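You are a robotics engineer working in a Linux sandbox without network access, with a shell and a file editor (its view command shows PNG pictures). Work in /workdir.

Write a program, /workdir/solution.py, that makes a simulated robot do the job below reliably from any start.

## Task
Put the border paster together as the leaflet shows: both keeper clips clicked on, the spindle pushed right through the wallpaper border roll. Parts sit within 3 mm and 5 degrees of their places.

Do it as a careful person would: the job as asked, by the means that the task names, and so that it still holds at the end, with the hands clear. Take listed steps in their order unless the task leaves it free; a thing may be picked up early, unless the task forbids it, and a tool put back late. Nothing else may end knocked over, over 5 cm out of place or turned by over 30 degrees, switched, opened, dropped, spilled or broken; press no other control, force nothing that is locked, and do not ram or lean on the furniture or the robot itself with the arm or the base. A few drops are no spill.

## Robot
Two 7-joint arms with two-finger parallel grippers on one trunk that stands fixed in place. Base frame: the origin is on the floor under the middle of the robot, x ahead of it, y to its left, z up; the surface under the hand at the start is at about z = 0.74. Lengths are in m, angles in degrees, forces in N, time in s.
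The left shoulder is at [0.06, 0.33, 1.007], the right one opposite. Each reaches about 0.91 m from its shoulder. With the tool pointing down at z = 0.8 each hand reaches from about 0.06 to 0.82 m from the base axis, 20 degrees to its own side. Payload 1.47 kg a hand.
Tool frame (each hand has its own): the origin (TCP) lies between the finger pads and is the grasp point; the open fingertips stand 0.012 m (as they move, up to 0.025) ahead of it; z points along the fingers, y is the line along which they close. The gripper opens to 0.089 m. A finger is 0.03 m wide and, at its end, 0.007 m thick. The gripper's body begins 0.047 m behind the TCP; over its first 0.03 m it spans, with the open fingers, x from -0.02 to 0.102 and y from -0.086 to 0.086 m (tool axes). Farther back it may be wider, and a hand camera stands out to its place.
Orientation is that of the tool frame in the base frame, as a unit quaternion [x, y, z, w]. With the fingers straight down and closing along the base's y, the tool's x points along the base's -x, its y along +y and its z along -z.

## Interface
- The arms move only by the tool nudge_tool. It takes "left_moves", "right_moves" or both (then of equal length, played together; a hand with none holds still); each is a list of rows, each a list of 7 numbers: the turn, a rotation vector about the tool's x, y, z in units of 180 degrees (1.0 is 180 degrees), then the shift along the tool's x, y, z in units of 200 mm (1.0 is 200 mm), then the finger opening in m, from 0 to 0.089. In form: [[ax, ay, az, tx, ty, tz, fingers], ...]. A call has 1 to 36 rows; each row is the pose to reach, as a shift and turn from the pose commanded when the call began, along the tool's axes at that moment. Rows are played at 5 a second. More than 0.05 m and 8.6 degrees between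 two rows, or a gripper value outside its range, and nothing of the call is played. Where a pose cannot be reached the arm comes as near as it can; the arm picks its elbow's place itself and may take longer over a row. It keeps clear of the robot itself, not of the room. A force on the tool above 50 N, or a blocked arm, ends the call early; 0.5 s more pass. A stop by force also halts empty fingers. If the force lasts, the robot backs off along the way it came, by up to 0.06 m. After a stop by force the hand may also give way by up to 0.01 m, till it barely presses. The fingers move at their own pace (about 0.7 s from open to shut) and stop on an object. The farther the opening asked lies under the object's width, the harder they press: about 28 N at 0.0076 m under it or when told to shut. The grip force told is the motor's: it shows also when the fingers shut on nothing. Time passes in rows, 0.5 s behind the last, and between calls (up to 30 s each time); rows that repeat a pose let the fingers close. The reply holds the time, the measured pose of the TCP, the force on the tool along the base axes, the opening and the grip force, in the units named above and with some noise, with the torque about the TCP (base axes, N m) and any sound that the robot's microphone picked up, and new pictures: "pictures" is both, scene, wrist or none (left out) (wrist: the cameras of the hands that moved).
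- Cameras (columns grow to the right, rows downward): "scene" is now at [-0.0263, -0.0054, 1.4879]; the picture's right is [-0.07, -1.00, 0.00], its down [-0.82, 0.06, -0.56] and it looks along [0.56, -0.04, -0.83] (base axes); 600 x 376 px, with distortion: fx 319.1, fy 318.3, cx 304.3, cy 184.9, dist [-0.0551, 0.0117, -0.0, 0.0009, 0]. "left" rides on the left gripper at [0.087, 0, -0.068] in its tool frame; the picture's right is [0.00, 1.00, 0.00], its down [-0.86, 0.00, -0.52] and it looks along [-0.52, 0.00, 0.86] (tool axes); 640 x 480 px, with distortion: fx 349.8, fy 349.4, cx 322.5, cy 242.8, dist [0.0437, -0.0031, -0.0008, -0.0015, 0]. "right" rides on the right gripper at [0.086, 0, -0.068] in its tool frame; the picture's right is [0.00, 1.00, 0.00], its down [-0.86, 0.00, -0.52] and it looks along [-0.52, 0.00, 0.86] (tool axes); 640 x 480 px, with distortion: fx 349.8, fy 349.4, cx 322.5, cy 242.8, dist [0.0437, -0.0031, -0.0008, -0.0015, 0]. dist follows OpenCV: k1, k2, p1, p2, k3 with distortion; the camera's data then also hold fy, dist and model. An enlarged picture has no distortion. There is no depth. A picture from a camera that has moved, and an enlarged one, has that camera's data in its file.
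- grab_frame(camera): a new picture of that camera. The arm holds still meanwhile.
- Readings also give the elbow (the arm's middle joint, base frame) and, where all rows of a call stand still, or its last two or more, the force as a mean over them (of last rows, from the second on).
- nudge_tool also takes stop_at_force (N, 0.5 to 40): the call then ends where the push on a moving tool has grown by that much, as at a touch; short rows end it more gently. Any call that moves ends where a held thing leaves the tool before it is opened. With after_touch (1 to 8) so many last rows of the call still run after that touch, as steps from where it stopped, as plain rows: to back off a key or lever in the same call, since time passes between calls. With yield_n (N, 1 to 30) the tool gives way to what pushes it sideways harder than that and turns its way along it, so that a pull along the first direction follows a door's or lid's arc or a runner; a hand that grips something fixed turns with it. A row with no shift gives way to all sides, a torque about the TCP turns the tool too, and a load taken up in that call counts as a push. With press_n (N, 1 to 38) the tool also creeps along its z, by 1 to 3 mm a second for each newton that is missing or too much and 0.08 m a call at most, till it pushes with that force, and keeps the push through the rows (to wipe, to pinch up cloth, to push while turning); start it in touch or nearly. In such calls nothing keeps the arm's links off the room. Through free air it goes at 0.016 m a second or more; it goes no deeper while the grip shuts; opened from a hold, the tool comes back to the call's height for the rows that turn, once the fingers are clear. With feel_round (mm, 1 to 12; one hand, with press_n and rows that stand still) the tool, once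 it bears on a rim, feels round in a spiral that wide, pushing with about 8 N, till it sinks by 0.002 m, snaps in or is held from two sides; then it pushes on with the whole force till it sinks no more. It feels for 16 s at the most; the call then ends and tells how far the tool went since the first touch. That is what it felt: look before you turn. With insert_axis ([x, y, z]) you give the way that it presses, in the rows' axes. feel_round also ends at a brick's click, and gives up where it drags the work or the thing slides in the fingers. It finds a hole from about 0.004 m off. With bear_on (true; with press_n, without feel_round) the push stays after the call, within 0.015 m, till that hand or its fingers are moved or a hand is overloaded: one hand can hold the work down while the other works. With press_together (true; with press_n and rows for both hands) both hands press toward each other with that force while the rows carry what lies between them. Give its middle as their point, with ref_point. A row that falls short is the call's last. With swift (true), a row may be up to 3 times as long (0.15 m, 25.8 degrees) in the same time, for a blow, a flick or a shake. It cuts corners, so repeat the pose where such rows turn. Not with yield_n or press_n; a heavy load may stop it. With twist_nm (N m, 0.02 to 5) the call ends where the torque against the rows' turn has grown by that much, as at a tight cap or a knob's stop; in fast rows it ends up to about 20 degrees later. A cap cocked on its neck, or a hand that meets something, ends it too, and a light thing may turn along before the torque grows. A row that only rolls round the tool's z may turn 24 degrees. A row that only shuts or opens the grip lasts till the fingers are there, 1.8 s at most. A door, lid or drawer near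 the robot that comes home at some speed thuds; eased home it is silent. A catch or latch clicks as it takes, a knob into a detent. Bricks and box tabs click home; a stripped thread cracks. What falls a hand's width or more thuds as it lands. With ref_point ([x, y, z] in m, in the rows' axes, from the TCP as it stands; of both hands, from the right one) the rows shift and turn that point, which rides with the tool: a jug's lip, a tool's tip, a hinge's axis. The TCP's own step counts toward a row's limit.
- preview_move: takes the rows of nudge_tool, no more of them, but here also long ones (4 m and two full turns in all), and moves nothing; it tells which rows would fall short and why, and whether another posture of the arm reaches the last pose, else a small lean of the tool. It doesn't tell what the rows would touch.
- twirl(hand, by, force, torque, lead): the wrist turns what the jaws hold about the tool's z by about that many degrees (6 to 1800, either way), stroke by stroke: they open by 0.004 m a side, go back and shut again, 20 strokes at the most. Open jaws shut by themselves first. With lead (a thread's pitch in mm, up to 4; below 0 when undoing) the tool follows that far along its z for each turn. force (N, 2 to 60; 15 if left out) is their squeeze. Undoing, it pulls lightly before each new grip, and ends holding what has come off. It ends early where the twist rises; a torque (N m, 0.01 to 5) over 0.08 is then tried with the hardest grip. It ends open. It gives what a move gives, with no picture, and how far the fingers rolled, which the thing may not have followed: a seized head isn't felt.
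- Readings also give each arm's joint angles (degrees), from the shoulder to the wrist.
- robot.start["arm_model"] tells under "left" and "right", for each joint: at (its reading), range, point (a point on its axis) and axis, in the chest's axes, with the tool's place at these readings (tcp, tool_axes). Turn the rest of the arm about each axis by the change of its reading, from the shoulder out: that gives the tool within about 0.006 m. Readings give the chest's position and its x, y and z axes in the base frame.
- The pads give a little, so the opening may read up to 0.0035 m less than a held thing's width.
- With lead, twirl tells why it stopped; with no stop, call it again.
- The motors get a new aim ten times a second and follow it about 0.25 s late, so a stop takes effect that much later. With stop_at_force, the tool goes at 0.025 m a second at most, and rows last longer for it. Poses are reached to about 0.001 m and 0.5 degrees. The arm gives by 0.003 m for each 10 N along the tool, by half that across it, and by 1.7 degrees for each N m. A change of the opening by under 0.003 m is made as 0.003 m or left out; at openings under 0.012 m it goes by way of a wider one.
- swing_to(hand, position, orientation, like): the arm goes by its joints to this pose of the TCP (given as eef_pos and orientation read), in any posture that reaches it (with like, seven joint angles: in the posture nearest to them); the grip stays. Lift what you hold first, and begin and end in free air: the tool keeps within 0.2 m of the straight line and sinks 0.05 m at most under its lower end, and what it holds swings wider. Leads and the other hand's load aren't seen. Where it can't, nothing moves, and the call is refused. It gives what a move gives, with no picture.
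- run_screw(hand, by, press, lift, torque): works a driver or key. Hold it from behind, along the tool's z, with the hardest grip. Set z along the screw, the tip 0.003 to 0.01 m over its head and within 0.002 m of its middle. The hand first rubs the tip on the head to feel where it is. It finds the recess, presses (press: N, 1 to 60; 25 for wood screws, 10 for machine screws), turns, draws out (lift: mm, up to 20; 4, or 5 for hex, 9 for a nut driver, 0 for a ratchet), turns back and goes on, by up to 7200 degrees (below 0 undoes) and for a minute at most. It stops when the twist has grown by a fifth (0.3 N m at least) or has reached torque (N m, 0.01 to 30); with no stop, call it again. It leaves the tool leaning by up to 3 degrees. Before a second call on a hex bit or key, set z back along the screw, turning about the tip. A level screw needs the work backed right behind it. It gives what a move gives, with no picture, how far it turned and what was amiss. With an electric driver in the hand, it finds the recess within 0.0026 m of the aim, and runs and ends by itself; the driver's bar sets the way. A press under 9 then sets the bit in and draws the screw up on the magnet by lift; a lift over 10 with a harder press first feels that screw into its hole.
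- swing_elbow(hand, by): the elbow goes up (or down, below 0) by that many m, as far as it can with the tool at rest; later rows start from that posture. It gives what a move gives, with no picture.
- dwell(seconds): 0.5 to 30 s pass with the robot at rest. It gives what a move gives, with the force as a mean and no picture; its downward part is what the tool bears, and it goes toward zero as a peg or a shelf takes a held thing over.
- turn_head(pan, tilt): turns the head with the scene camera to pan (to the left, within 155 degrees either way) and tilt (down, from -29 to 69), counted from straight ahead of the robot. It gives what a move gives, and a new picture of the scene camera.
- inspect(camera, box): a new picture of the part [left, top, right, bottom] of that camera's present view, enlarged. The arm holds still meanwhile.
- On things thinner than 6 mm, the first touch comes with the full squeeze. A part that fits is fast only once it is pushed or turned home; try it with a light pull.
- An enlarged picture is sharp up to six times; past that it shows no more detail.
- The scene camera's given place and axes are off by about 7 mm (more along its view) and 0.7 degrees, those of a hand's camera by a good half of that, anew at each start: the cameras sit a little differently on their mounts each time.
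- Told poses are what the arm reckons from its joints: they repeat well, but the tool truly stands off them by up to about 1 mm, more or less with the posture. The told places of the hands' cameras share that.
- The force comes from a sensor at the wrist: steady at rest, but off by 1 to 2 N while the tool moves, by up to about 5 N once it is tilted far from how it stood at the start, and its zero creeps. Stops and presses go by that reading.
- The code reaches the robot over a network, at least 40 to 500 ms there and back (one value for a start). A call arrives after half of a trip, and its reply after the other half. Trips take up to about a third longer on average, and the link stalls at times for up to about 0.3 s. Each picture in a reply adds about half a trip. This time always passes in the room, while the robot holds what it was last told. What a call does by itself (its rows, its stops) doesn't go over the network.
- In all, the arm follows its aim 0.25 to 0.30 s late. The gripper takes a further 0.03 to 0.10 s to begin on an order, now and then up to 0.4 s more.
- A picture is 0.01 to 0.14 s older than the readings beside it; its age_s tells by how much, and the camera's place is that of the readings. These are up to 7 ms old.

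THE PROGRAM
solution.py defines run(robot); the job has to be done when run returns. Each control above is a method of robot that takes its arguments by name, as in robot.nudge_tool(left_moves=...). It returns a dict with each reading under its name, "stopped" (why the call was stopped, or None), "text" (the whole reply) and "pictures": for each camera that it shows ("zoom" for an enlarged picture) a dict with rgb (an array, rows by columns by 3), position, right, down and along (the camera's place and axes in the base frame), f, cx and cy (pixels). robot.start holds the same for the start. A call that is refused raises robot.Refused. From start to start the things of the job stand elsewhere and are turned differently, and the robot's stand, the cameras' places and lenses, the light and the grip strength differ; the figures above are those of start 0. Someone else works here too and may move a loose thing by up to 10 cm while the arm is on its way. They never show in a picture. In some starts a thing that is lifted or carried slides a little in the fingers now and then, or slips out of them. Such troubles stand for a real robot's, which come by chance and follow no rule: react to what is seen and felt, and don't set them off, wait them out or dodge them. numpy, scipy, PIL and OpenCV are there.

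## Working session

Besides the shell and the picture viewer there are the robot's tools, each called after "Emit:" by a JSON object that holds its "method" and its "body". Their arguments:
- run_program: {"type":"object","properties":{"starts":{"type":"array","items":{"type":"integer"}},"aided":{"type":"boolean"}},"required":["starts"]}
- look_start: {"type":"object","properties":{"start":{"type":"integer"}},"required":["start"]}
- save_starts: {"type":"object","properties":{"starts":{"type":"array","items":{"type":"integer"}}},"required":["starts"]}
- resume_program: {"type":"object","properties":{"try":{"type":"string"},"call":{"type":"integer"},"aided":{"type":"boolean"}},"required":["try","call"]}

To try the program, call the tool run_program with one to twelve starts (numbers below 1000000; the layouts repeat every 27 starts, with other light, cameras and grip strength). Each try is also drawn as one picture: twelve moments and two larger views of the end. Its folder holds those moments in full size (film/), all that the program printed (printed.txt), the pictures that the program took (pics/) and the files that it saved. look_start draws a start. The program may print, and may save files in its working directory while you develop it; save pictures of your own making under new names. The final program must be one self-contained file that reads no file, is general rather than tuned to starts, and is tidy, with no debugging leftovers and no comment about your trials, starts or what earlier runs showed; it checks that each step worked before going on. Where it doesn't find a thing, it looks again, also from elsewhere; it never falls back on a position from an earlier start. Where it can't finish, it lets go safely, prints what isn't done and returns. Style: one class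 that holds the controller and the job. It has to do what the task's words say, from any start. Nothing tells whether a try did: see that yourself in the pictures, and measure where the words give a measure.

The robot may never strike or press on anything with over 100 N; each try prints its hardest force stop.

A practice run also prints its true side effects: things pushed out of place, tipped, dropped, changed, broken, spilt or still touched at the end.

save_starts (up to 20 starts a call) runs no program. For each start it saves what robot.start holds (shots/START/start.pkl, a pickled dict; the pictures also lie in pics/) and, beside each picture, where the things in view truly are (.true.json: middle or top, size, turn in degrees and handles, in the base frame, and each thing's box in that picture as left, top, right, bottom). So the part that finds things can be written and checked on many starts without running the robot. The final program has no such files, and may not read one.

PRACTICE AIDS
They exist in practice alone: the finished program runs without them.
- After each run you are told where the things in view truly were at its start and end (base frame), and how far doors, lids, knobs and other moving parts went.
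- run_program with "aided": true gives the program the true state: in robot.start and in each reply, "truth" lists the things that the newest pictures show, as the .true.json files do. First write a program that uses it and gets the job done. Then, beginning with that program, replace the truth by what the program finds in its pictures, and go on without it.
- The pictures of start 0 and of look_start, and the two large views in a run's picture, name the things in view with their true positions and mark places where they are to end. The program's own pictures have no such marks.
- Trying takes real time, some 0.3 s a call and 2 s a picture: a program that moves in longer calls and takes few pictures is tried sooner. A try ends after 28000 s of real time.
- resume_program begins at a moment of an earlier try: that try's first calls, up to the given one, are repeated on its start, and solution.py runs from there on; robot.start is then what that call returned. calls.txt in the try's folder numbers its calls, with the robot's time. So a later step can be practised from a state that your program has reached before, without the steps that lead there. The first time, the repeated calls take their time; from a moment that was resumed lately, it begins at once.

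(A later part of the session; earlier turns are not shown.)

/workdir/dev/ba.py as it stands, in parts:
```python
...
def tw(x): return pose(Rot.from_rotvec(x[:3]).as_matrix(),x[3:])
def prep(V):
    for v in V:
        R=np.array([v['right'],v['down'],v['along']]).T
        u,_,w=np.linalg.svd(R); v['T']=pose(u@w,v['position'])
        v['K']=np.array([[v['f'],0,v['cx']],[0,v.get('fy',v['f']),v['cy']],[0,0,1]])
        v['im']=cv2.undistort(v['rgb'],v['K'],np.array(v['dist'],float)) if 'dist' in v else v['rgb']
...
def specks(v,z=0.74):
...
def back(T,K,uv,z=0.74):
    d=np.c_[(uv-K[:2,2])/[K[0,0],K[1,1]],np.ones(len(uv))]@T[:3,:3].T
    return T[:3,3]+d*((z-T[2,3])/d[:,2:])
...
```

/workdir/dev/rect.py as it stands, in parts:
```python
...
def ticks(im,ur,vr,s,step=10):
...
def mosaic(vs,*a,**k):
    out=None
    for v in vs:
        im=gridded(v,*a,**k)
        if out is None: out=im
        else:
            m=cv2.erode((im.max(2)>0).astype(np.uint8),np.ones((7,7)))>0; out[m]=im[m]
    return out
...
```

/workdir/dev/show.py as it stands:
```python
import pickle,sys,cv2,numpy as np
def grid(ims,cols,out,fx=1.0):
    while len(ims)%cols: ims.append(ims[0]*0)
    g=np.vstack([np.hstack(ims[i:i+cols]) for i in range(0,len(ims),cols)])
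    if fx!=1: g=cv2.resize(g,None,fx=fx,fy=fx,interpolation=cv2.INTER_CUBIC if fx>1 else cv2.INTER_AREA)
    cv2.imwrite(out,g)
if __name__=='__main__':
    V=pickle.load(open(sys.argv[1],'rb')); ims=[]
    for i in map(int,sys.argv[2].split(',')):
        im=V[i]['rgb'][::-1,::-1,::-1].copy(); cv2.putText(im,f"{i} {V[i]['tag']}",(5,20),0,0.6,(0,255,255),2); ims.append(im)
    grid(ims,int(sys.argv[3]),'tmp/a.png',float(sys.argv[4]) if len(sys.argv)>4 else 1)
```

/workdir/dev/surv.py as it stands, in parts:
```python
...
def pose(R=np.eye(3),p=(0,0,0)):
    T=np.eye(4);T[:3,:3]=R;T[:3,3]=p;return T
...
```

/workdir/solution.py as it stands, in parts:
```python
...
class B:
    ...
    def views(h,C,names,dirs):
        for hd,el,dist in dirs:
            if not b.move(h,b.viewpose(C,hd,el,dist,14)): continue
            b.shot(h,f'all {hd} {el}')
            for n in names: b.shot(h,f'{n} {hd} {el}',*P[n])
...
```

View /workdir/tmp/a.png

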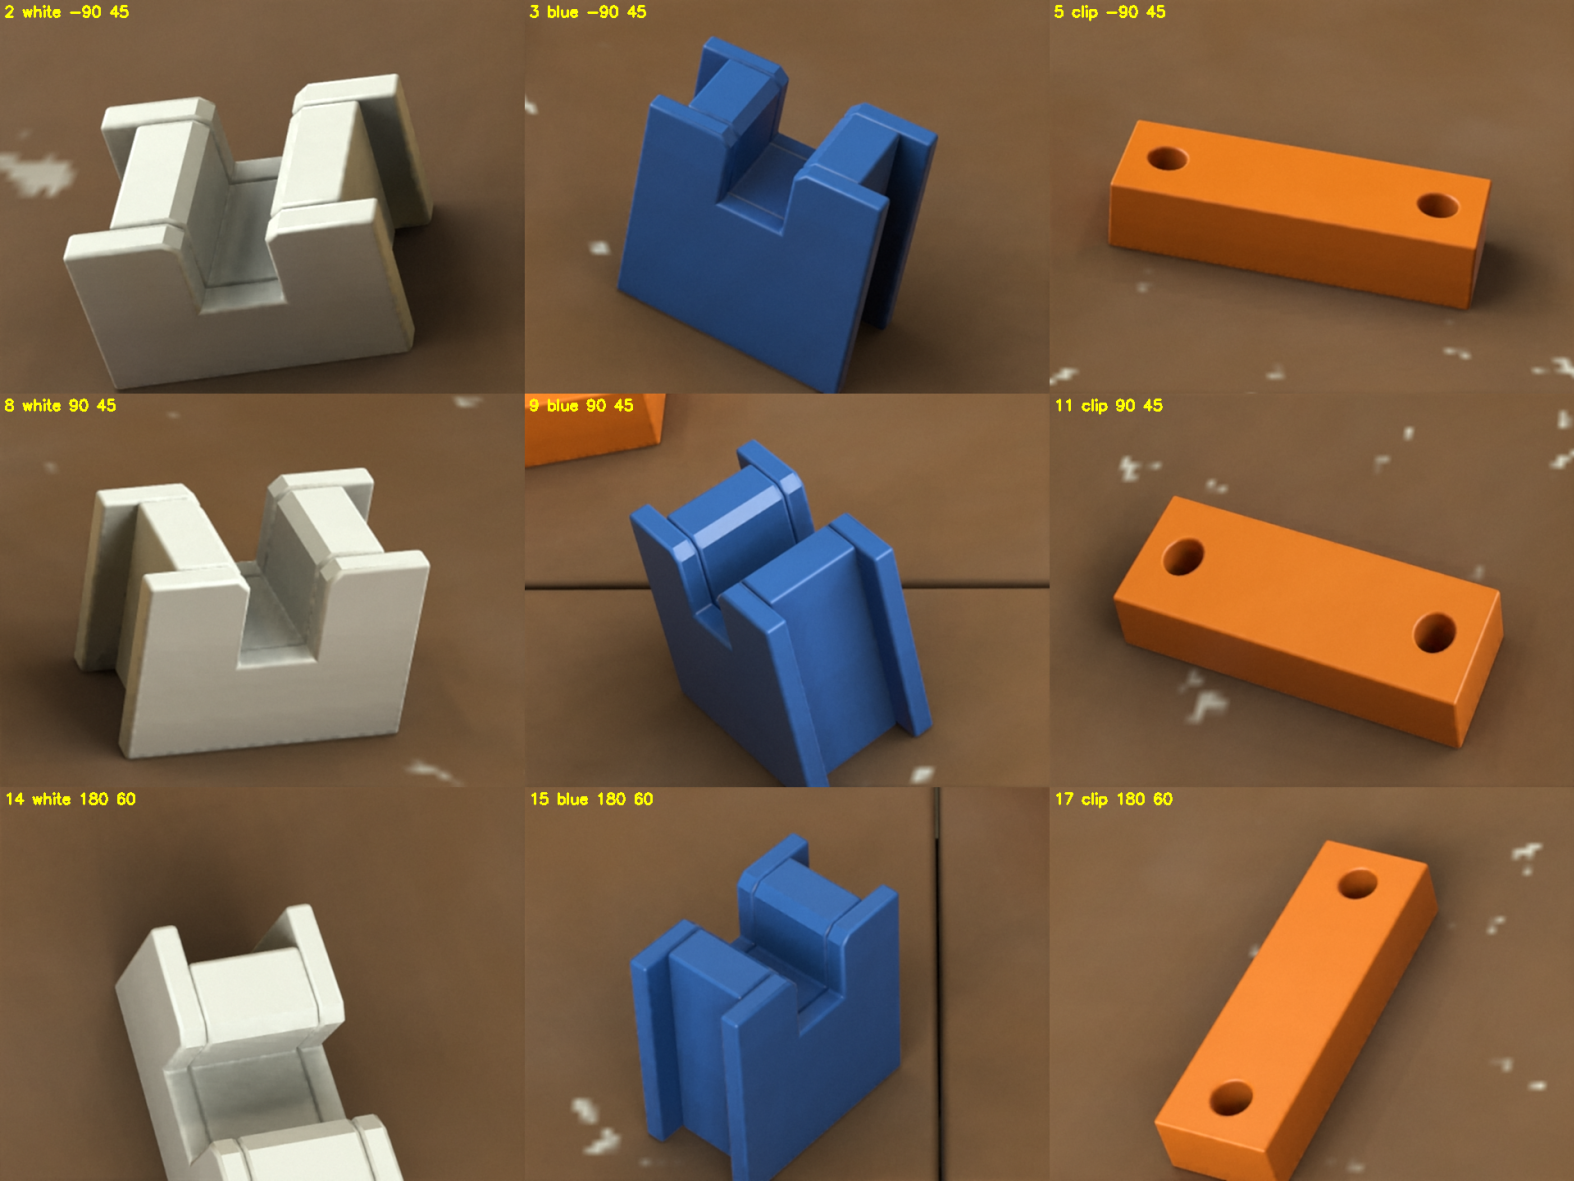

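```bash
cd /workdir; python3 dev/show.py runs/007_start0/views.pkl 26,27,33,38,29,7,10,55,56,57,58,51 3 0.8; cp tmp/a.png tmp/b.png; python3 dev/show.py runs/007_start0/views.pkl 78,84,90,94,85,88 3 0.82
```

```text
(no output)
```

View /workdir/tmp/b.png

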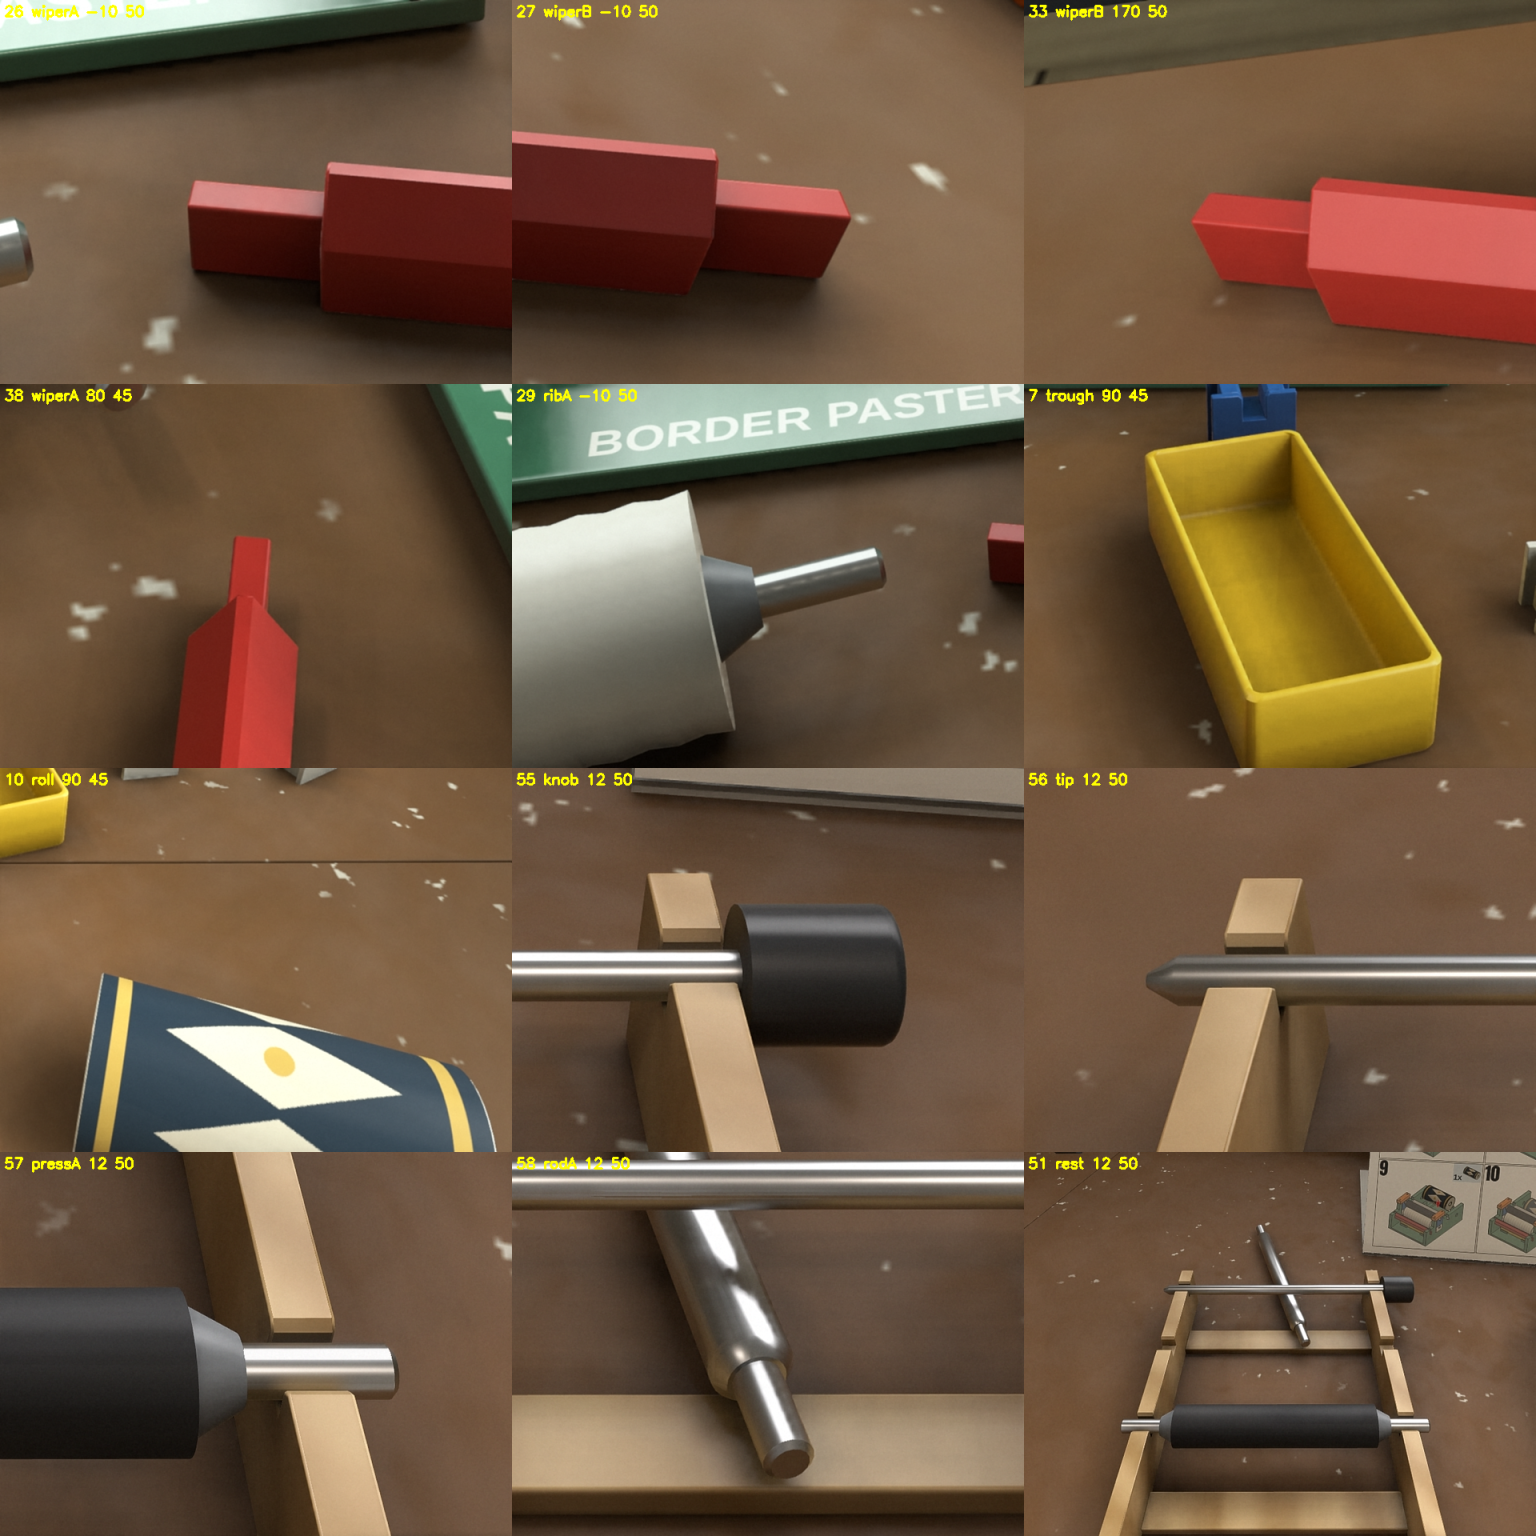

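View /workdir/tmp/a.png

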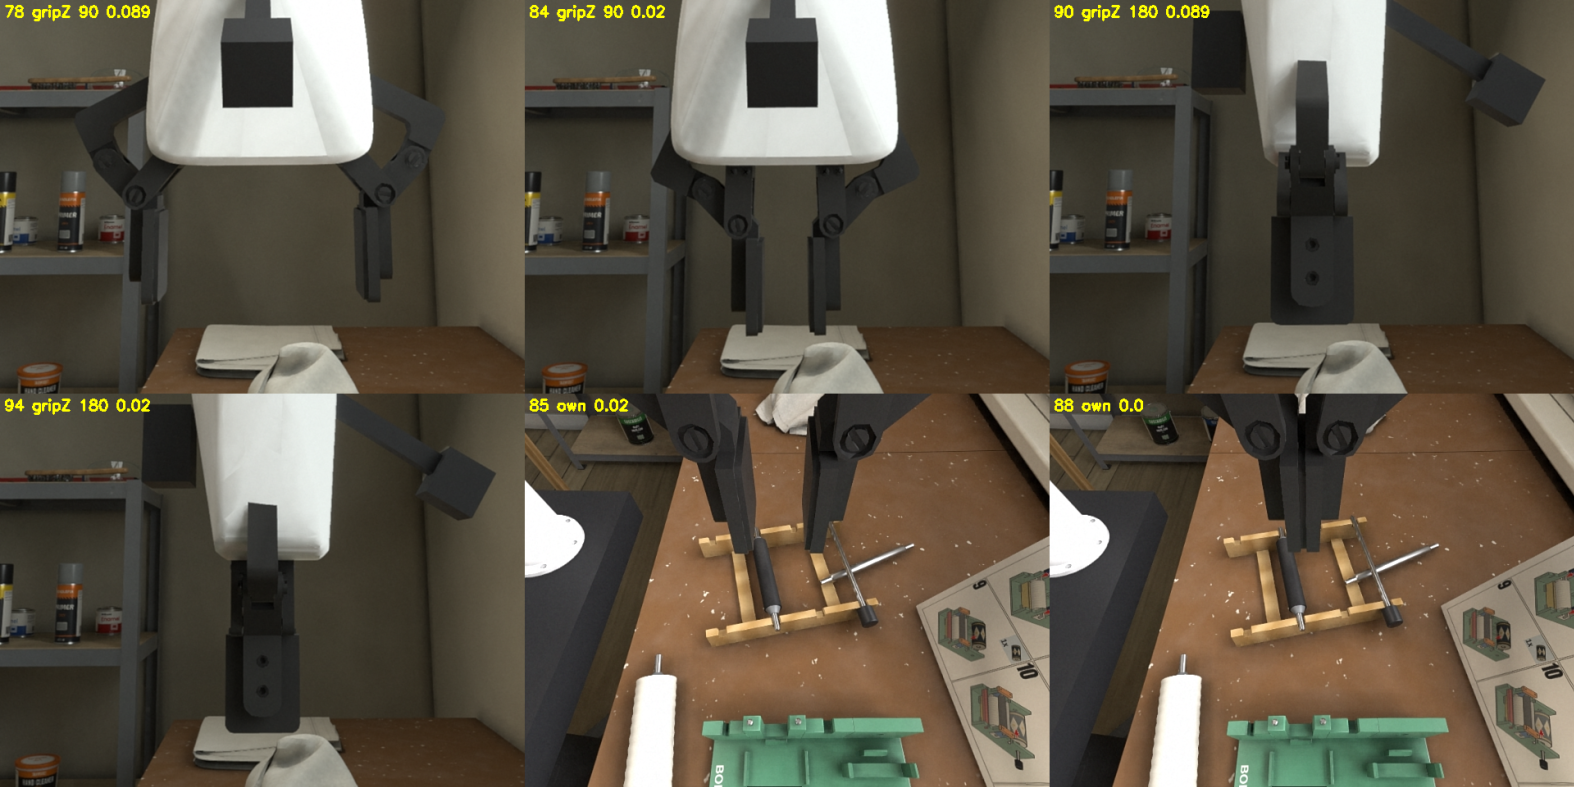

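```bash
cd /workdir; cat > dev/ba2.py <<'E'
import sys; sys.path.insert(0,'dev')
from ba import *
from scipy.spatial import cKDTree
V=pickle.load(open('runs/006_start0/views.pkl','rb'))+pickle.load(open('runs/007_start0/views.pkl','rb')); prep(V)
F=[v for v in V if 'dist' in v and v['tag'][:3] in('fra','all')]
for v in F:
    uv=specks(v); P=back(v['T'],v['K'],uv); ok=(np.linalg.norm(P-v['T'][:3,3],axis=1)<0.55)&(P[:,0]>0.2); v['uv']=uv[ok]
x=np.zeros(13)
def Ts(x): return [v['T']@tw(x[:6] if v['hand']=='left' else x[6:12]) for v in F]
def match(T,z,thr):
    P=[back(t,v['K'],v['uv'],z) for t,v in zip(T,F)]; pr=[]
    for i in range(len(F)):
        for j in range(i):
            d,k=cKDTree(P[j]).query(P[i],2); ok=(d[:,0]<thr)&(d[:,1]>d[:,0]*1.5)
            if ok.any(): pr.append((i,j,np.nonzero(ok)[0],k[ok,0]))
    return pr
for thr in(0.02,0.015,0.012,0.012,0.008,0.008,0.005,0.005,0.003,0.003):
    pr=match(Ts(x),0.74,thr)
    def res(x):
        T=Ts(x); P=[back(t,v['K'],v['uv'],0.74+x[12]) for t,v in zip(T,F)]
        return np.concatenate([((P[i][a]-P[j][b])[:,:2]).ravel() for i,j,a,b in pr])*1000
    r=least_squares(res,x,loss='cauchy',f_scale=thr*250); x=r.x
print(len(r.fun),np.median(np.abs(r.fun)),'deg',np.degrees(x[:3]),np.degrees(x[6:9]),'mm',x[3:6]*1000,x[9:12]*1000,x[12]*1000)
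T0=Ts(x); z=0.74
def res2(y):
    y=y.reshape(-1,6); P=[back(t@tw(a),v['K'],v['uv'],z) for t,v,a in zip(T0,F,y)]
    return np.r_[np.concatenate([((P[i][a]-P[j][b])[:,:2]).ravel() for i,j,a,b in pr])*1000,(y*[150,150,150,300,300,300]).ravel()]
r=least_squares(res2,np.zeros(6*len(F)),loss='soft_l1',f_scale=0.3); y=r.x.reshape(-1,6)
print(' free',np.median(np.abs(r.fun)))
for v,t,a in zip(F,T0,y):
    print('  ',v['tag'],v['hand'],len(v['uv']),np.degrees(t[:3,:3]@a[:3]),t[:3,:3]@a[3:]*1000); v['Tc']=t@tw(a)
for v in V:
    if 'dist' in v:
        last=v
        if 'Tc' not in v: v['Tc']=v['T']@tw(x[:6] if v['hand']=='left' else x[6:12])
    else: v['Tc']=last['Tc']
pickle.dump(V,open('tmp/v67.pkl','wb'))
E
time python3 dev/ba2.py; cat > dev/t3.py <<'E'
import sys; sys.path.insert(0,'dev')
from rect import *
V=pickle.load(open('tmp/v67.pkl','rb'))[52:]
ims=[]
for i,ex in((78,[0,1,0]),(84,[0,1,0]),(90,[1,0,0]),(94,[1,0,0])):
    v=V[i]; ur=(-95,115) if ex[0] else (-105,105); vr=(-35,135)
    ims.append(ticks(mosaic([V[i-1],v],v['other'],[0,0,0],ex,[0,0,-1],ur,vr,3.7),ur,vr,3.7))
    print(v['og'])
cv2.imwrite('tmp/a.png',cv2.convertScaleAbs(np.vstack([np.hstack(ims[:2]),np.hstack(ims[2:])]),alpha=1.5))
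E
python3 dev/t3.py
```

```text
5356 0.46375492242745064 deg [ 0.087 -0.551  0.409] [ 0.157 -0.081  0.246] mm [-0.563  2.292  3.22 ] [-0.465  5.235 -4.813] 0.30166029954259843
 free 0.07519701959843306
   frame 0 50 right 23 [ 0.055  0.026 -0.002] [-0.099 -0.042 -0.567]
   frame 0 88 right 50 [ 0.028  0.106 -0.055] [ 0.337  0.05  -0.178]
   frame -45 50 right 17 [-0.025 -0.044  0.004] [-0.528  0.017 -0.588]
   frame -90 50 right 18 [ 0.023  0.009 -0.001] [-0.212  0.091  0.015]
   frame 180 50 right 18 [ 0.027  0.048 -0.011] [-0.052  0.201 -0.073]
   frame 180 88 right 56 [ 0.005  0.092 -0.036] [ 0.2   -0.096 -0.223]
   frame 135 50 right 33 [ 0.038  0.12  -0.025] [ 0.412 -0.135 -0.449]
   frame 90 50 right 17 [ 0.013  0.062 -0.02 ] [ 0.09  -0.088 -0.314]
   frame 0 50 left 33 [ 0.156 -0.517  0.011] [-1.41  -0.849 -1.552]
   frame 0 88 left 60 [ 0.376 -0.474  0.007] [-1.906 -0.592 -0.604]
   frame 45 50 left 34 [ 0.424 -0.453  0.005] [-0.669 -1.942 -1.644]
   frame 90 50 left 19 [ 0.536 -0.147  0.114] [ 1.106 -1.617 -1.388]
   frame 180 88 left 68 [-0.036  0.235 -0.036] [2.544 0.36  0.523]
   frame -135 50 left 37 [-0.111  0.187  0.01 ] [ 0.764  2.155 -1.448]
   frame -90 50 left 29 [-0.264 -0.138 -0.004] [-0.864  1.906 -1.532]
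   all -90 45 right 46 [-0.114  0.051 -0.029] [-0.012  0.999 -0.697]
   all 90 45 right 49 [ 0.042 -0.    -0.044] [-0.451  0.174 -0.75 ]
   all 180 60 right 42 [-0.123  0.03  -0.006] [0.034 0.93  0.128]
   all -10 88 right 65 [-0.009  0.039 -0.046] [ 0.22   0.456 -0.549]
   all -10 50 right 29 [-0.02  -0.008 -0.025] [-0.017  0.312 -0.54 ]
   all 170 50 right 22 [-0.016  0.134 -0.024] [ 0.713  0.168 -0.442]
   all 80 45 right 25 [0.012 0.131 0.016] [ 0.738 -0.143 -0.247]
   all 12 88 left 77 [ 0.505 -0.183 -0.079] [-1.321 -1.161  0.311]
   all 12 50 left 52 [ 0.31  -0.428  0.041] [-1.234 -1.221 -1.507]
   all 102 50 left 65 [0.663 0.04  0.022] [ 1.612 -2.27  -1.65 ]
   all -78 50 left 56 [-0.216 -0.022 -0.035] [-0.633  1.712 -1.454]
0.0889
0.0203
0.0889
0.02
real	0m13.845s
user	0m15.577s
sys	0m0.877s
```

View /workdir/tmp/a.png

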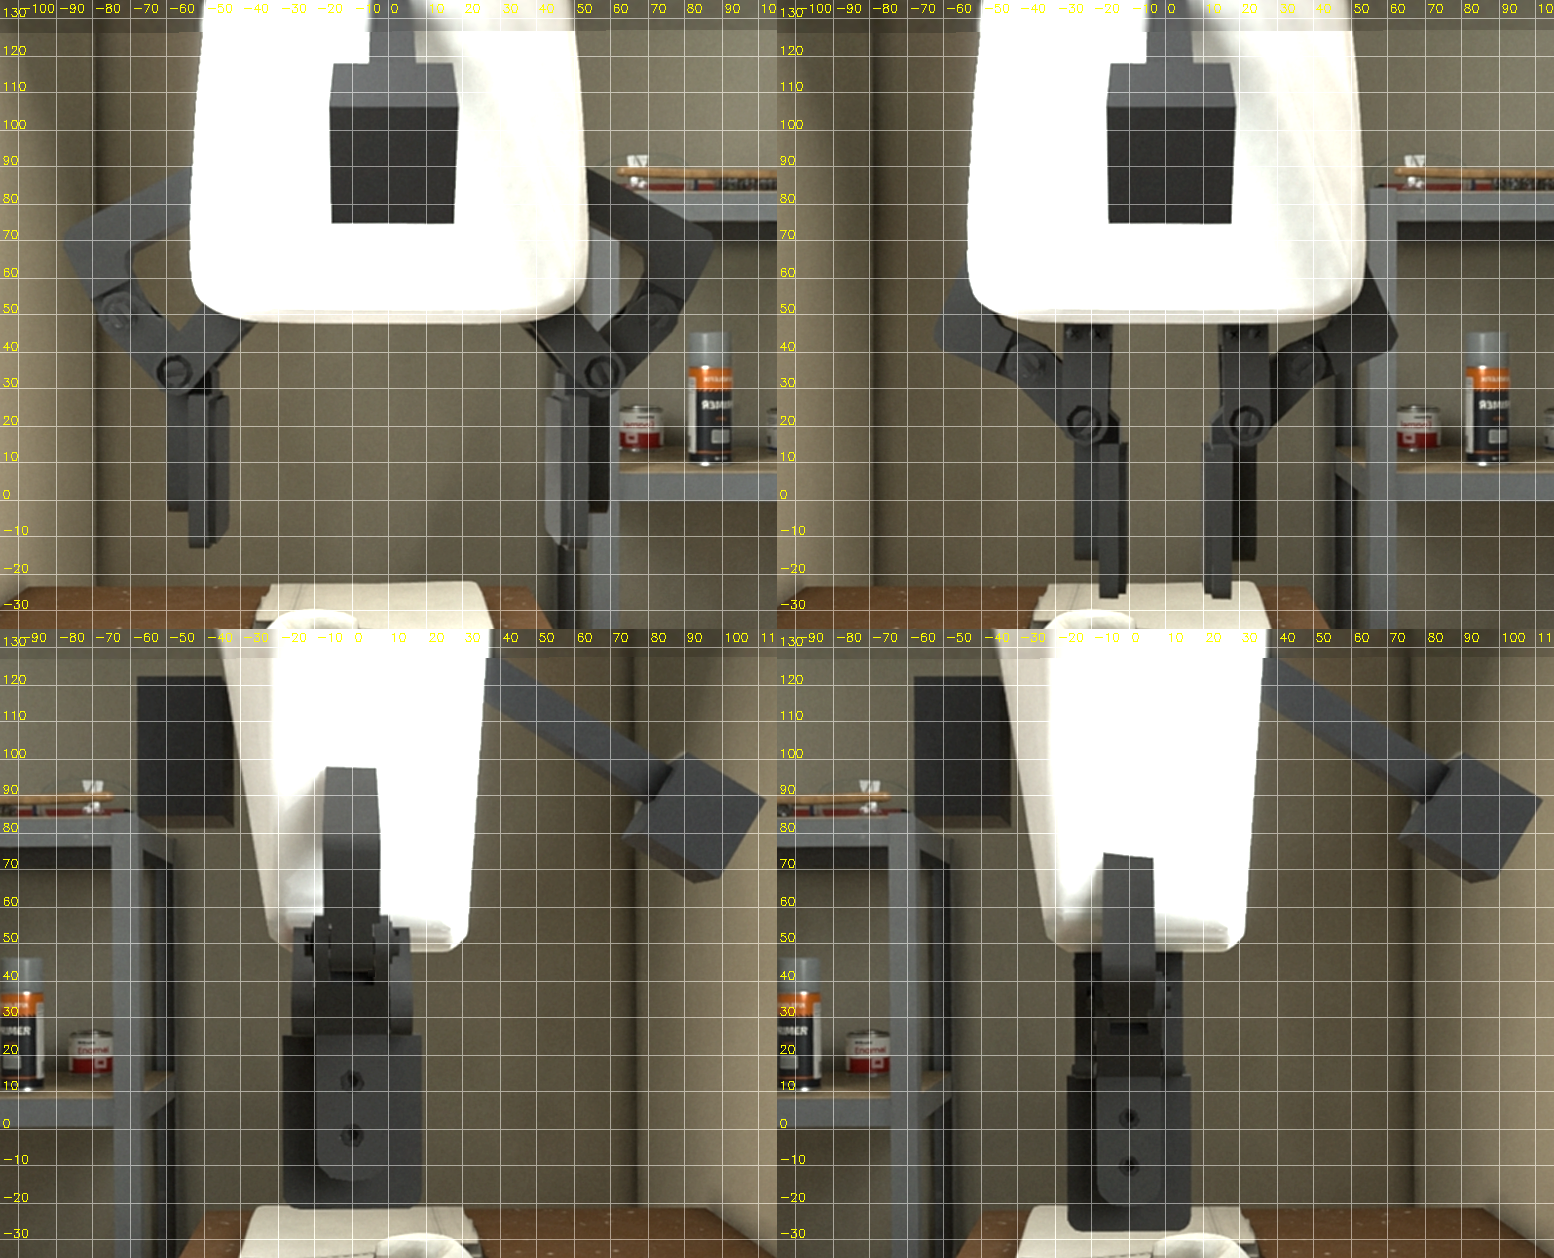

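```bash
cd /workdir; cat > dev/t4.py <<'E'
import sys; sys.path.insert(0,'dev')
from rect import *
V=pickle.load(open('tmp/v67.pkl','rb'))
B=pose(Rot.from_euler('z',-90,degrees=True).as_matrix(),[0.4783,-0.029,0.74])
ur=(20,90);vr=(-80,110)
a=ticks(mosaic([V[7],V[10],V[11]],B,[0,0,6],[1,0,0],[0,1,0],ur,vr,5),ur,vr,5)
a2=ticks(mosaic([V[27],V[30],V[31]],B,[0,0,6],[1,0,0],[0,1,0],ur,vr,5),ur,vr,5)
ur=(20,115);vr=(0,47.5)
b=ticks(mosaic([V[35],V[37]],B,[-34,0,0],[0,1,0],[0,0,1],ur,vr,9),ur,vr,9)
ur=(-5,90);vr=(0,58.1)
c=ticks(mosaic([V[1],V[5]],B,[0,37,0],[1,0,0],[0,0,1],ur,vr,9),ur,vr,9)
r=np.vstack([b,c])[:a.shape[0]]
print(a.shape,r.shape)
cv2.imwrite('tmp/a.png',cv2.convertScaleAbs(np.hstack([a[:r.shape[0]],a2[:r.shape[0]],r]),alpha=1.4))
W=V[52:]
def lathe(ids,c,yaw,ur,vr,s,tilt=0):
    R=Rot.from_euler('ZY',[yaw,tilt],degrees=True).as_matrix(); B=pose(R,c)
    d=R.T@(W[ids[0]]['Tc'][:3,3]-c); ey=np.cross(d,[1,0,0]); ey/=np.linalg.norm(ey)
    return ticks(mosaic([W[i] for i in ids],B,[0,0,0],[1,0,0],ey,ur,vr,s),ur,vr,s)
ur=(-110,110);s=7
ims=[lathe([18,22,23],[0.31,0.046,0.762],-81,ur,(-25,25),s),lathe([41,43,48],[0.427,0.252,0.772],-78,ur,(-15,15),s),lathe([41,45,46,47],[0.546,0.269,0.772],-78,ur,(-14,14),s),
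 lathe([59,62,67],[0.588,0.287,0.750],26,ur,(-12,12),s,2),lathe([0,4],[0.593,-0.464,0.7665],-18,ur,(-30,30),s)]
B=pose(Rot.from_euler('z',73,degrees=True).as_matrix(),[0.312,-0.15,0.74])
ims.append(ticks(mosaic([W[18],W[19],W[20],W[21]],B,[0,0,13],[1,0,0],[0,1,0],ur,(-12,12),s),ur,(-12,12),s))
cv2.imwrite('tmp/b.png',cv2.convertScaleAbs(np.vstack(ims),alpha=1.2))
E
python3 dev/t4.py
```

```text
(950, 350, 3) (949, 855, 3)
```

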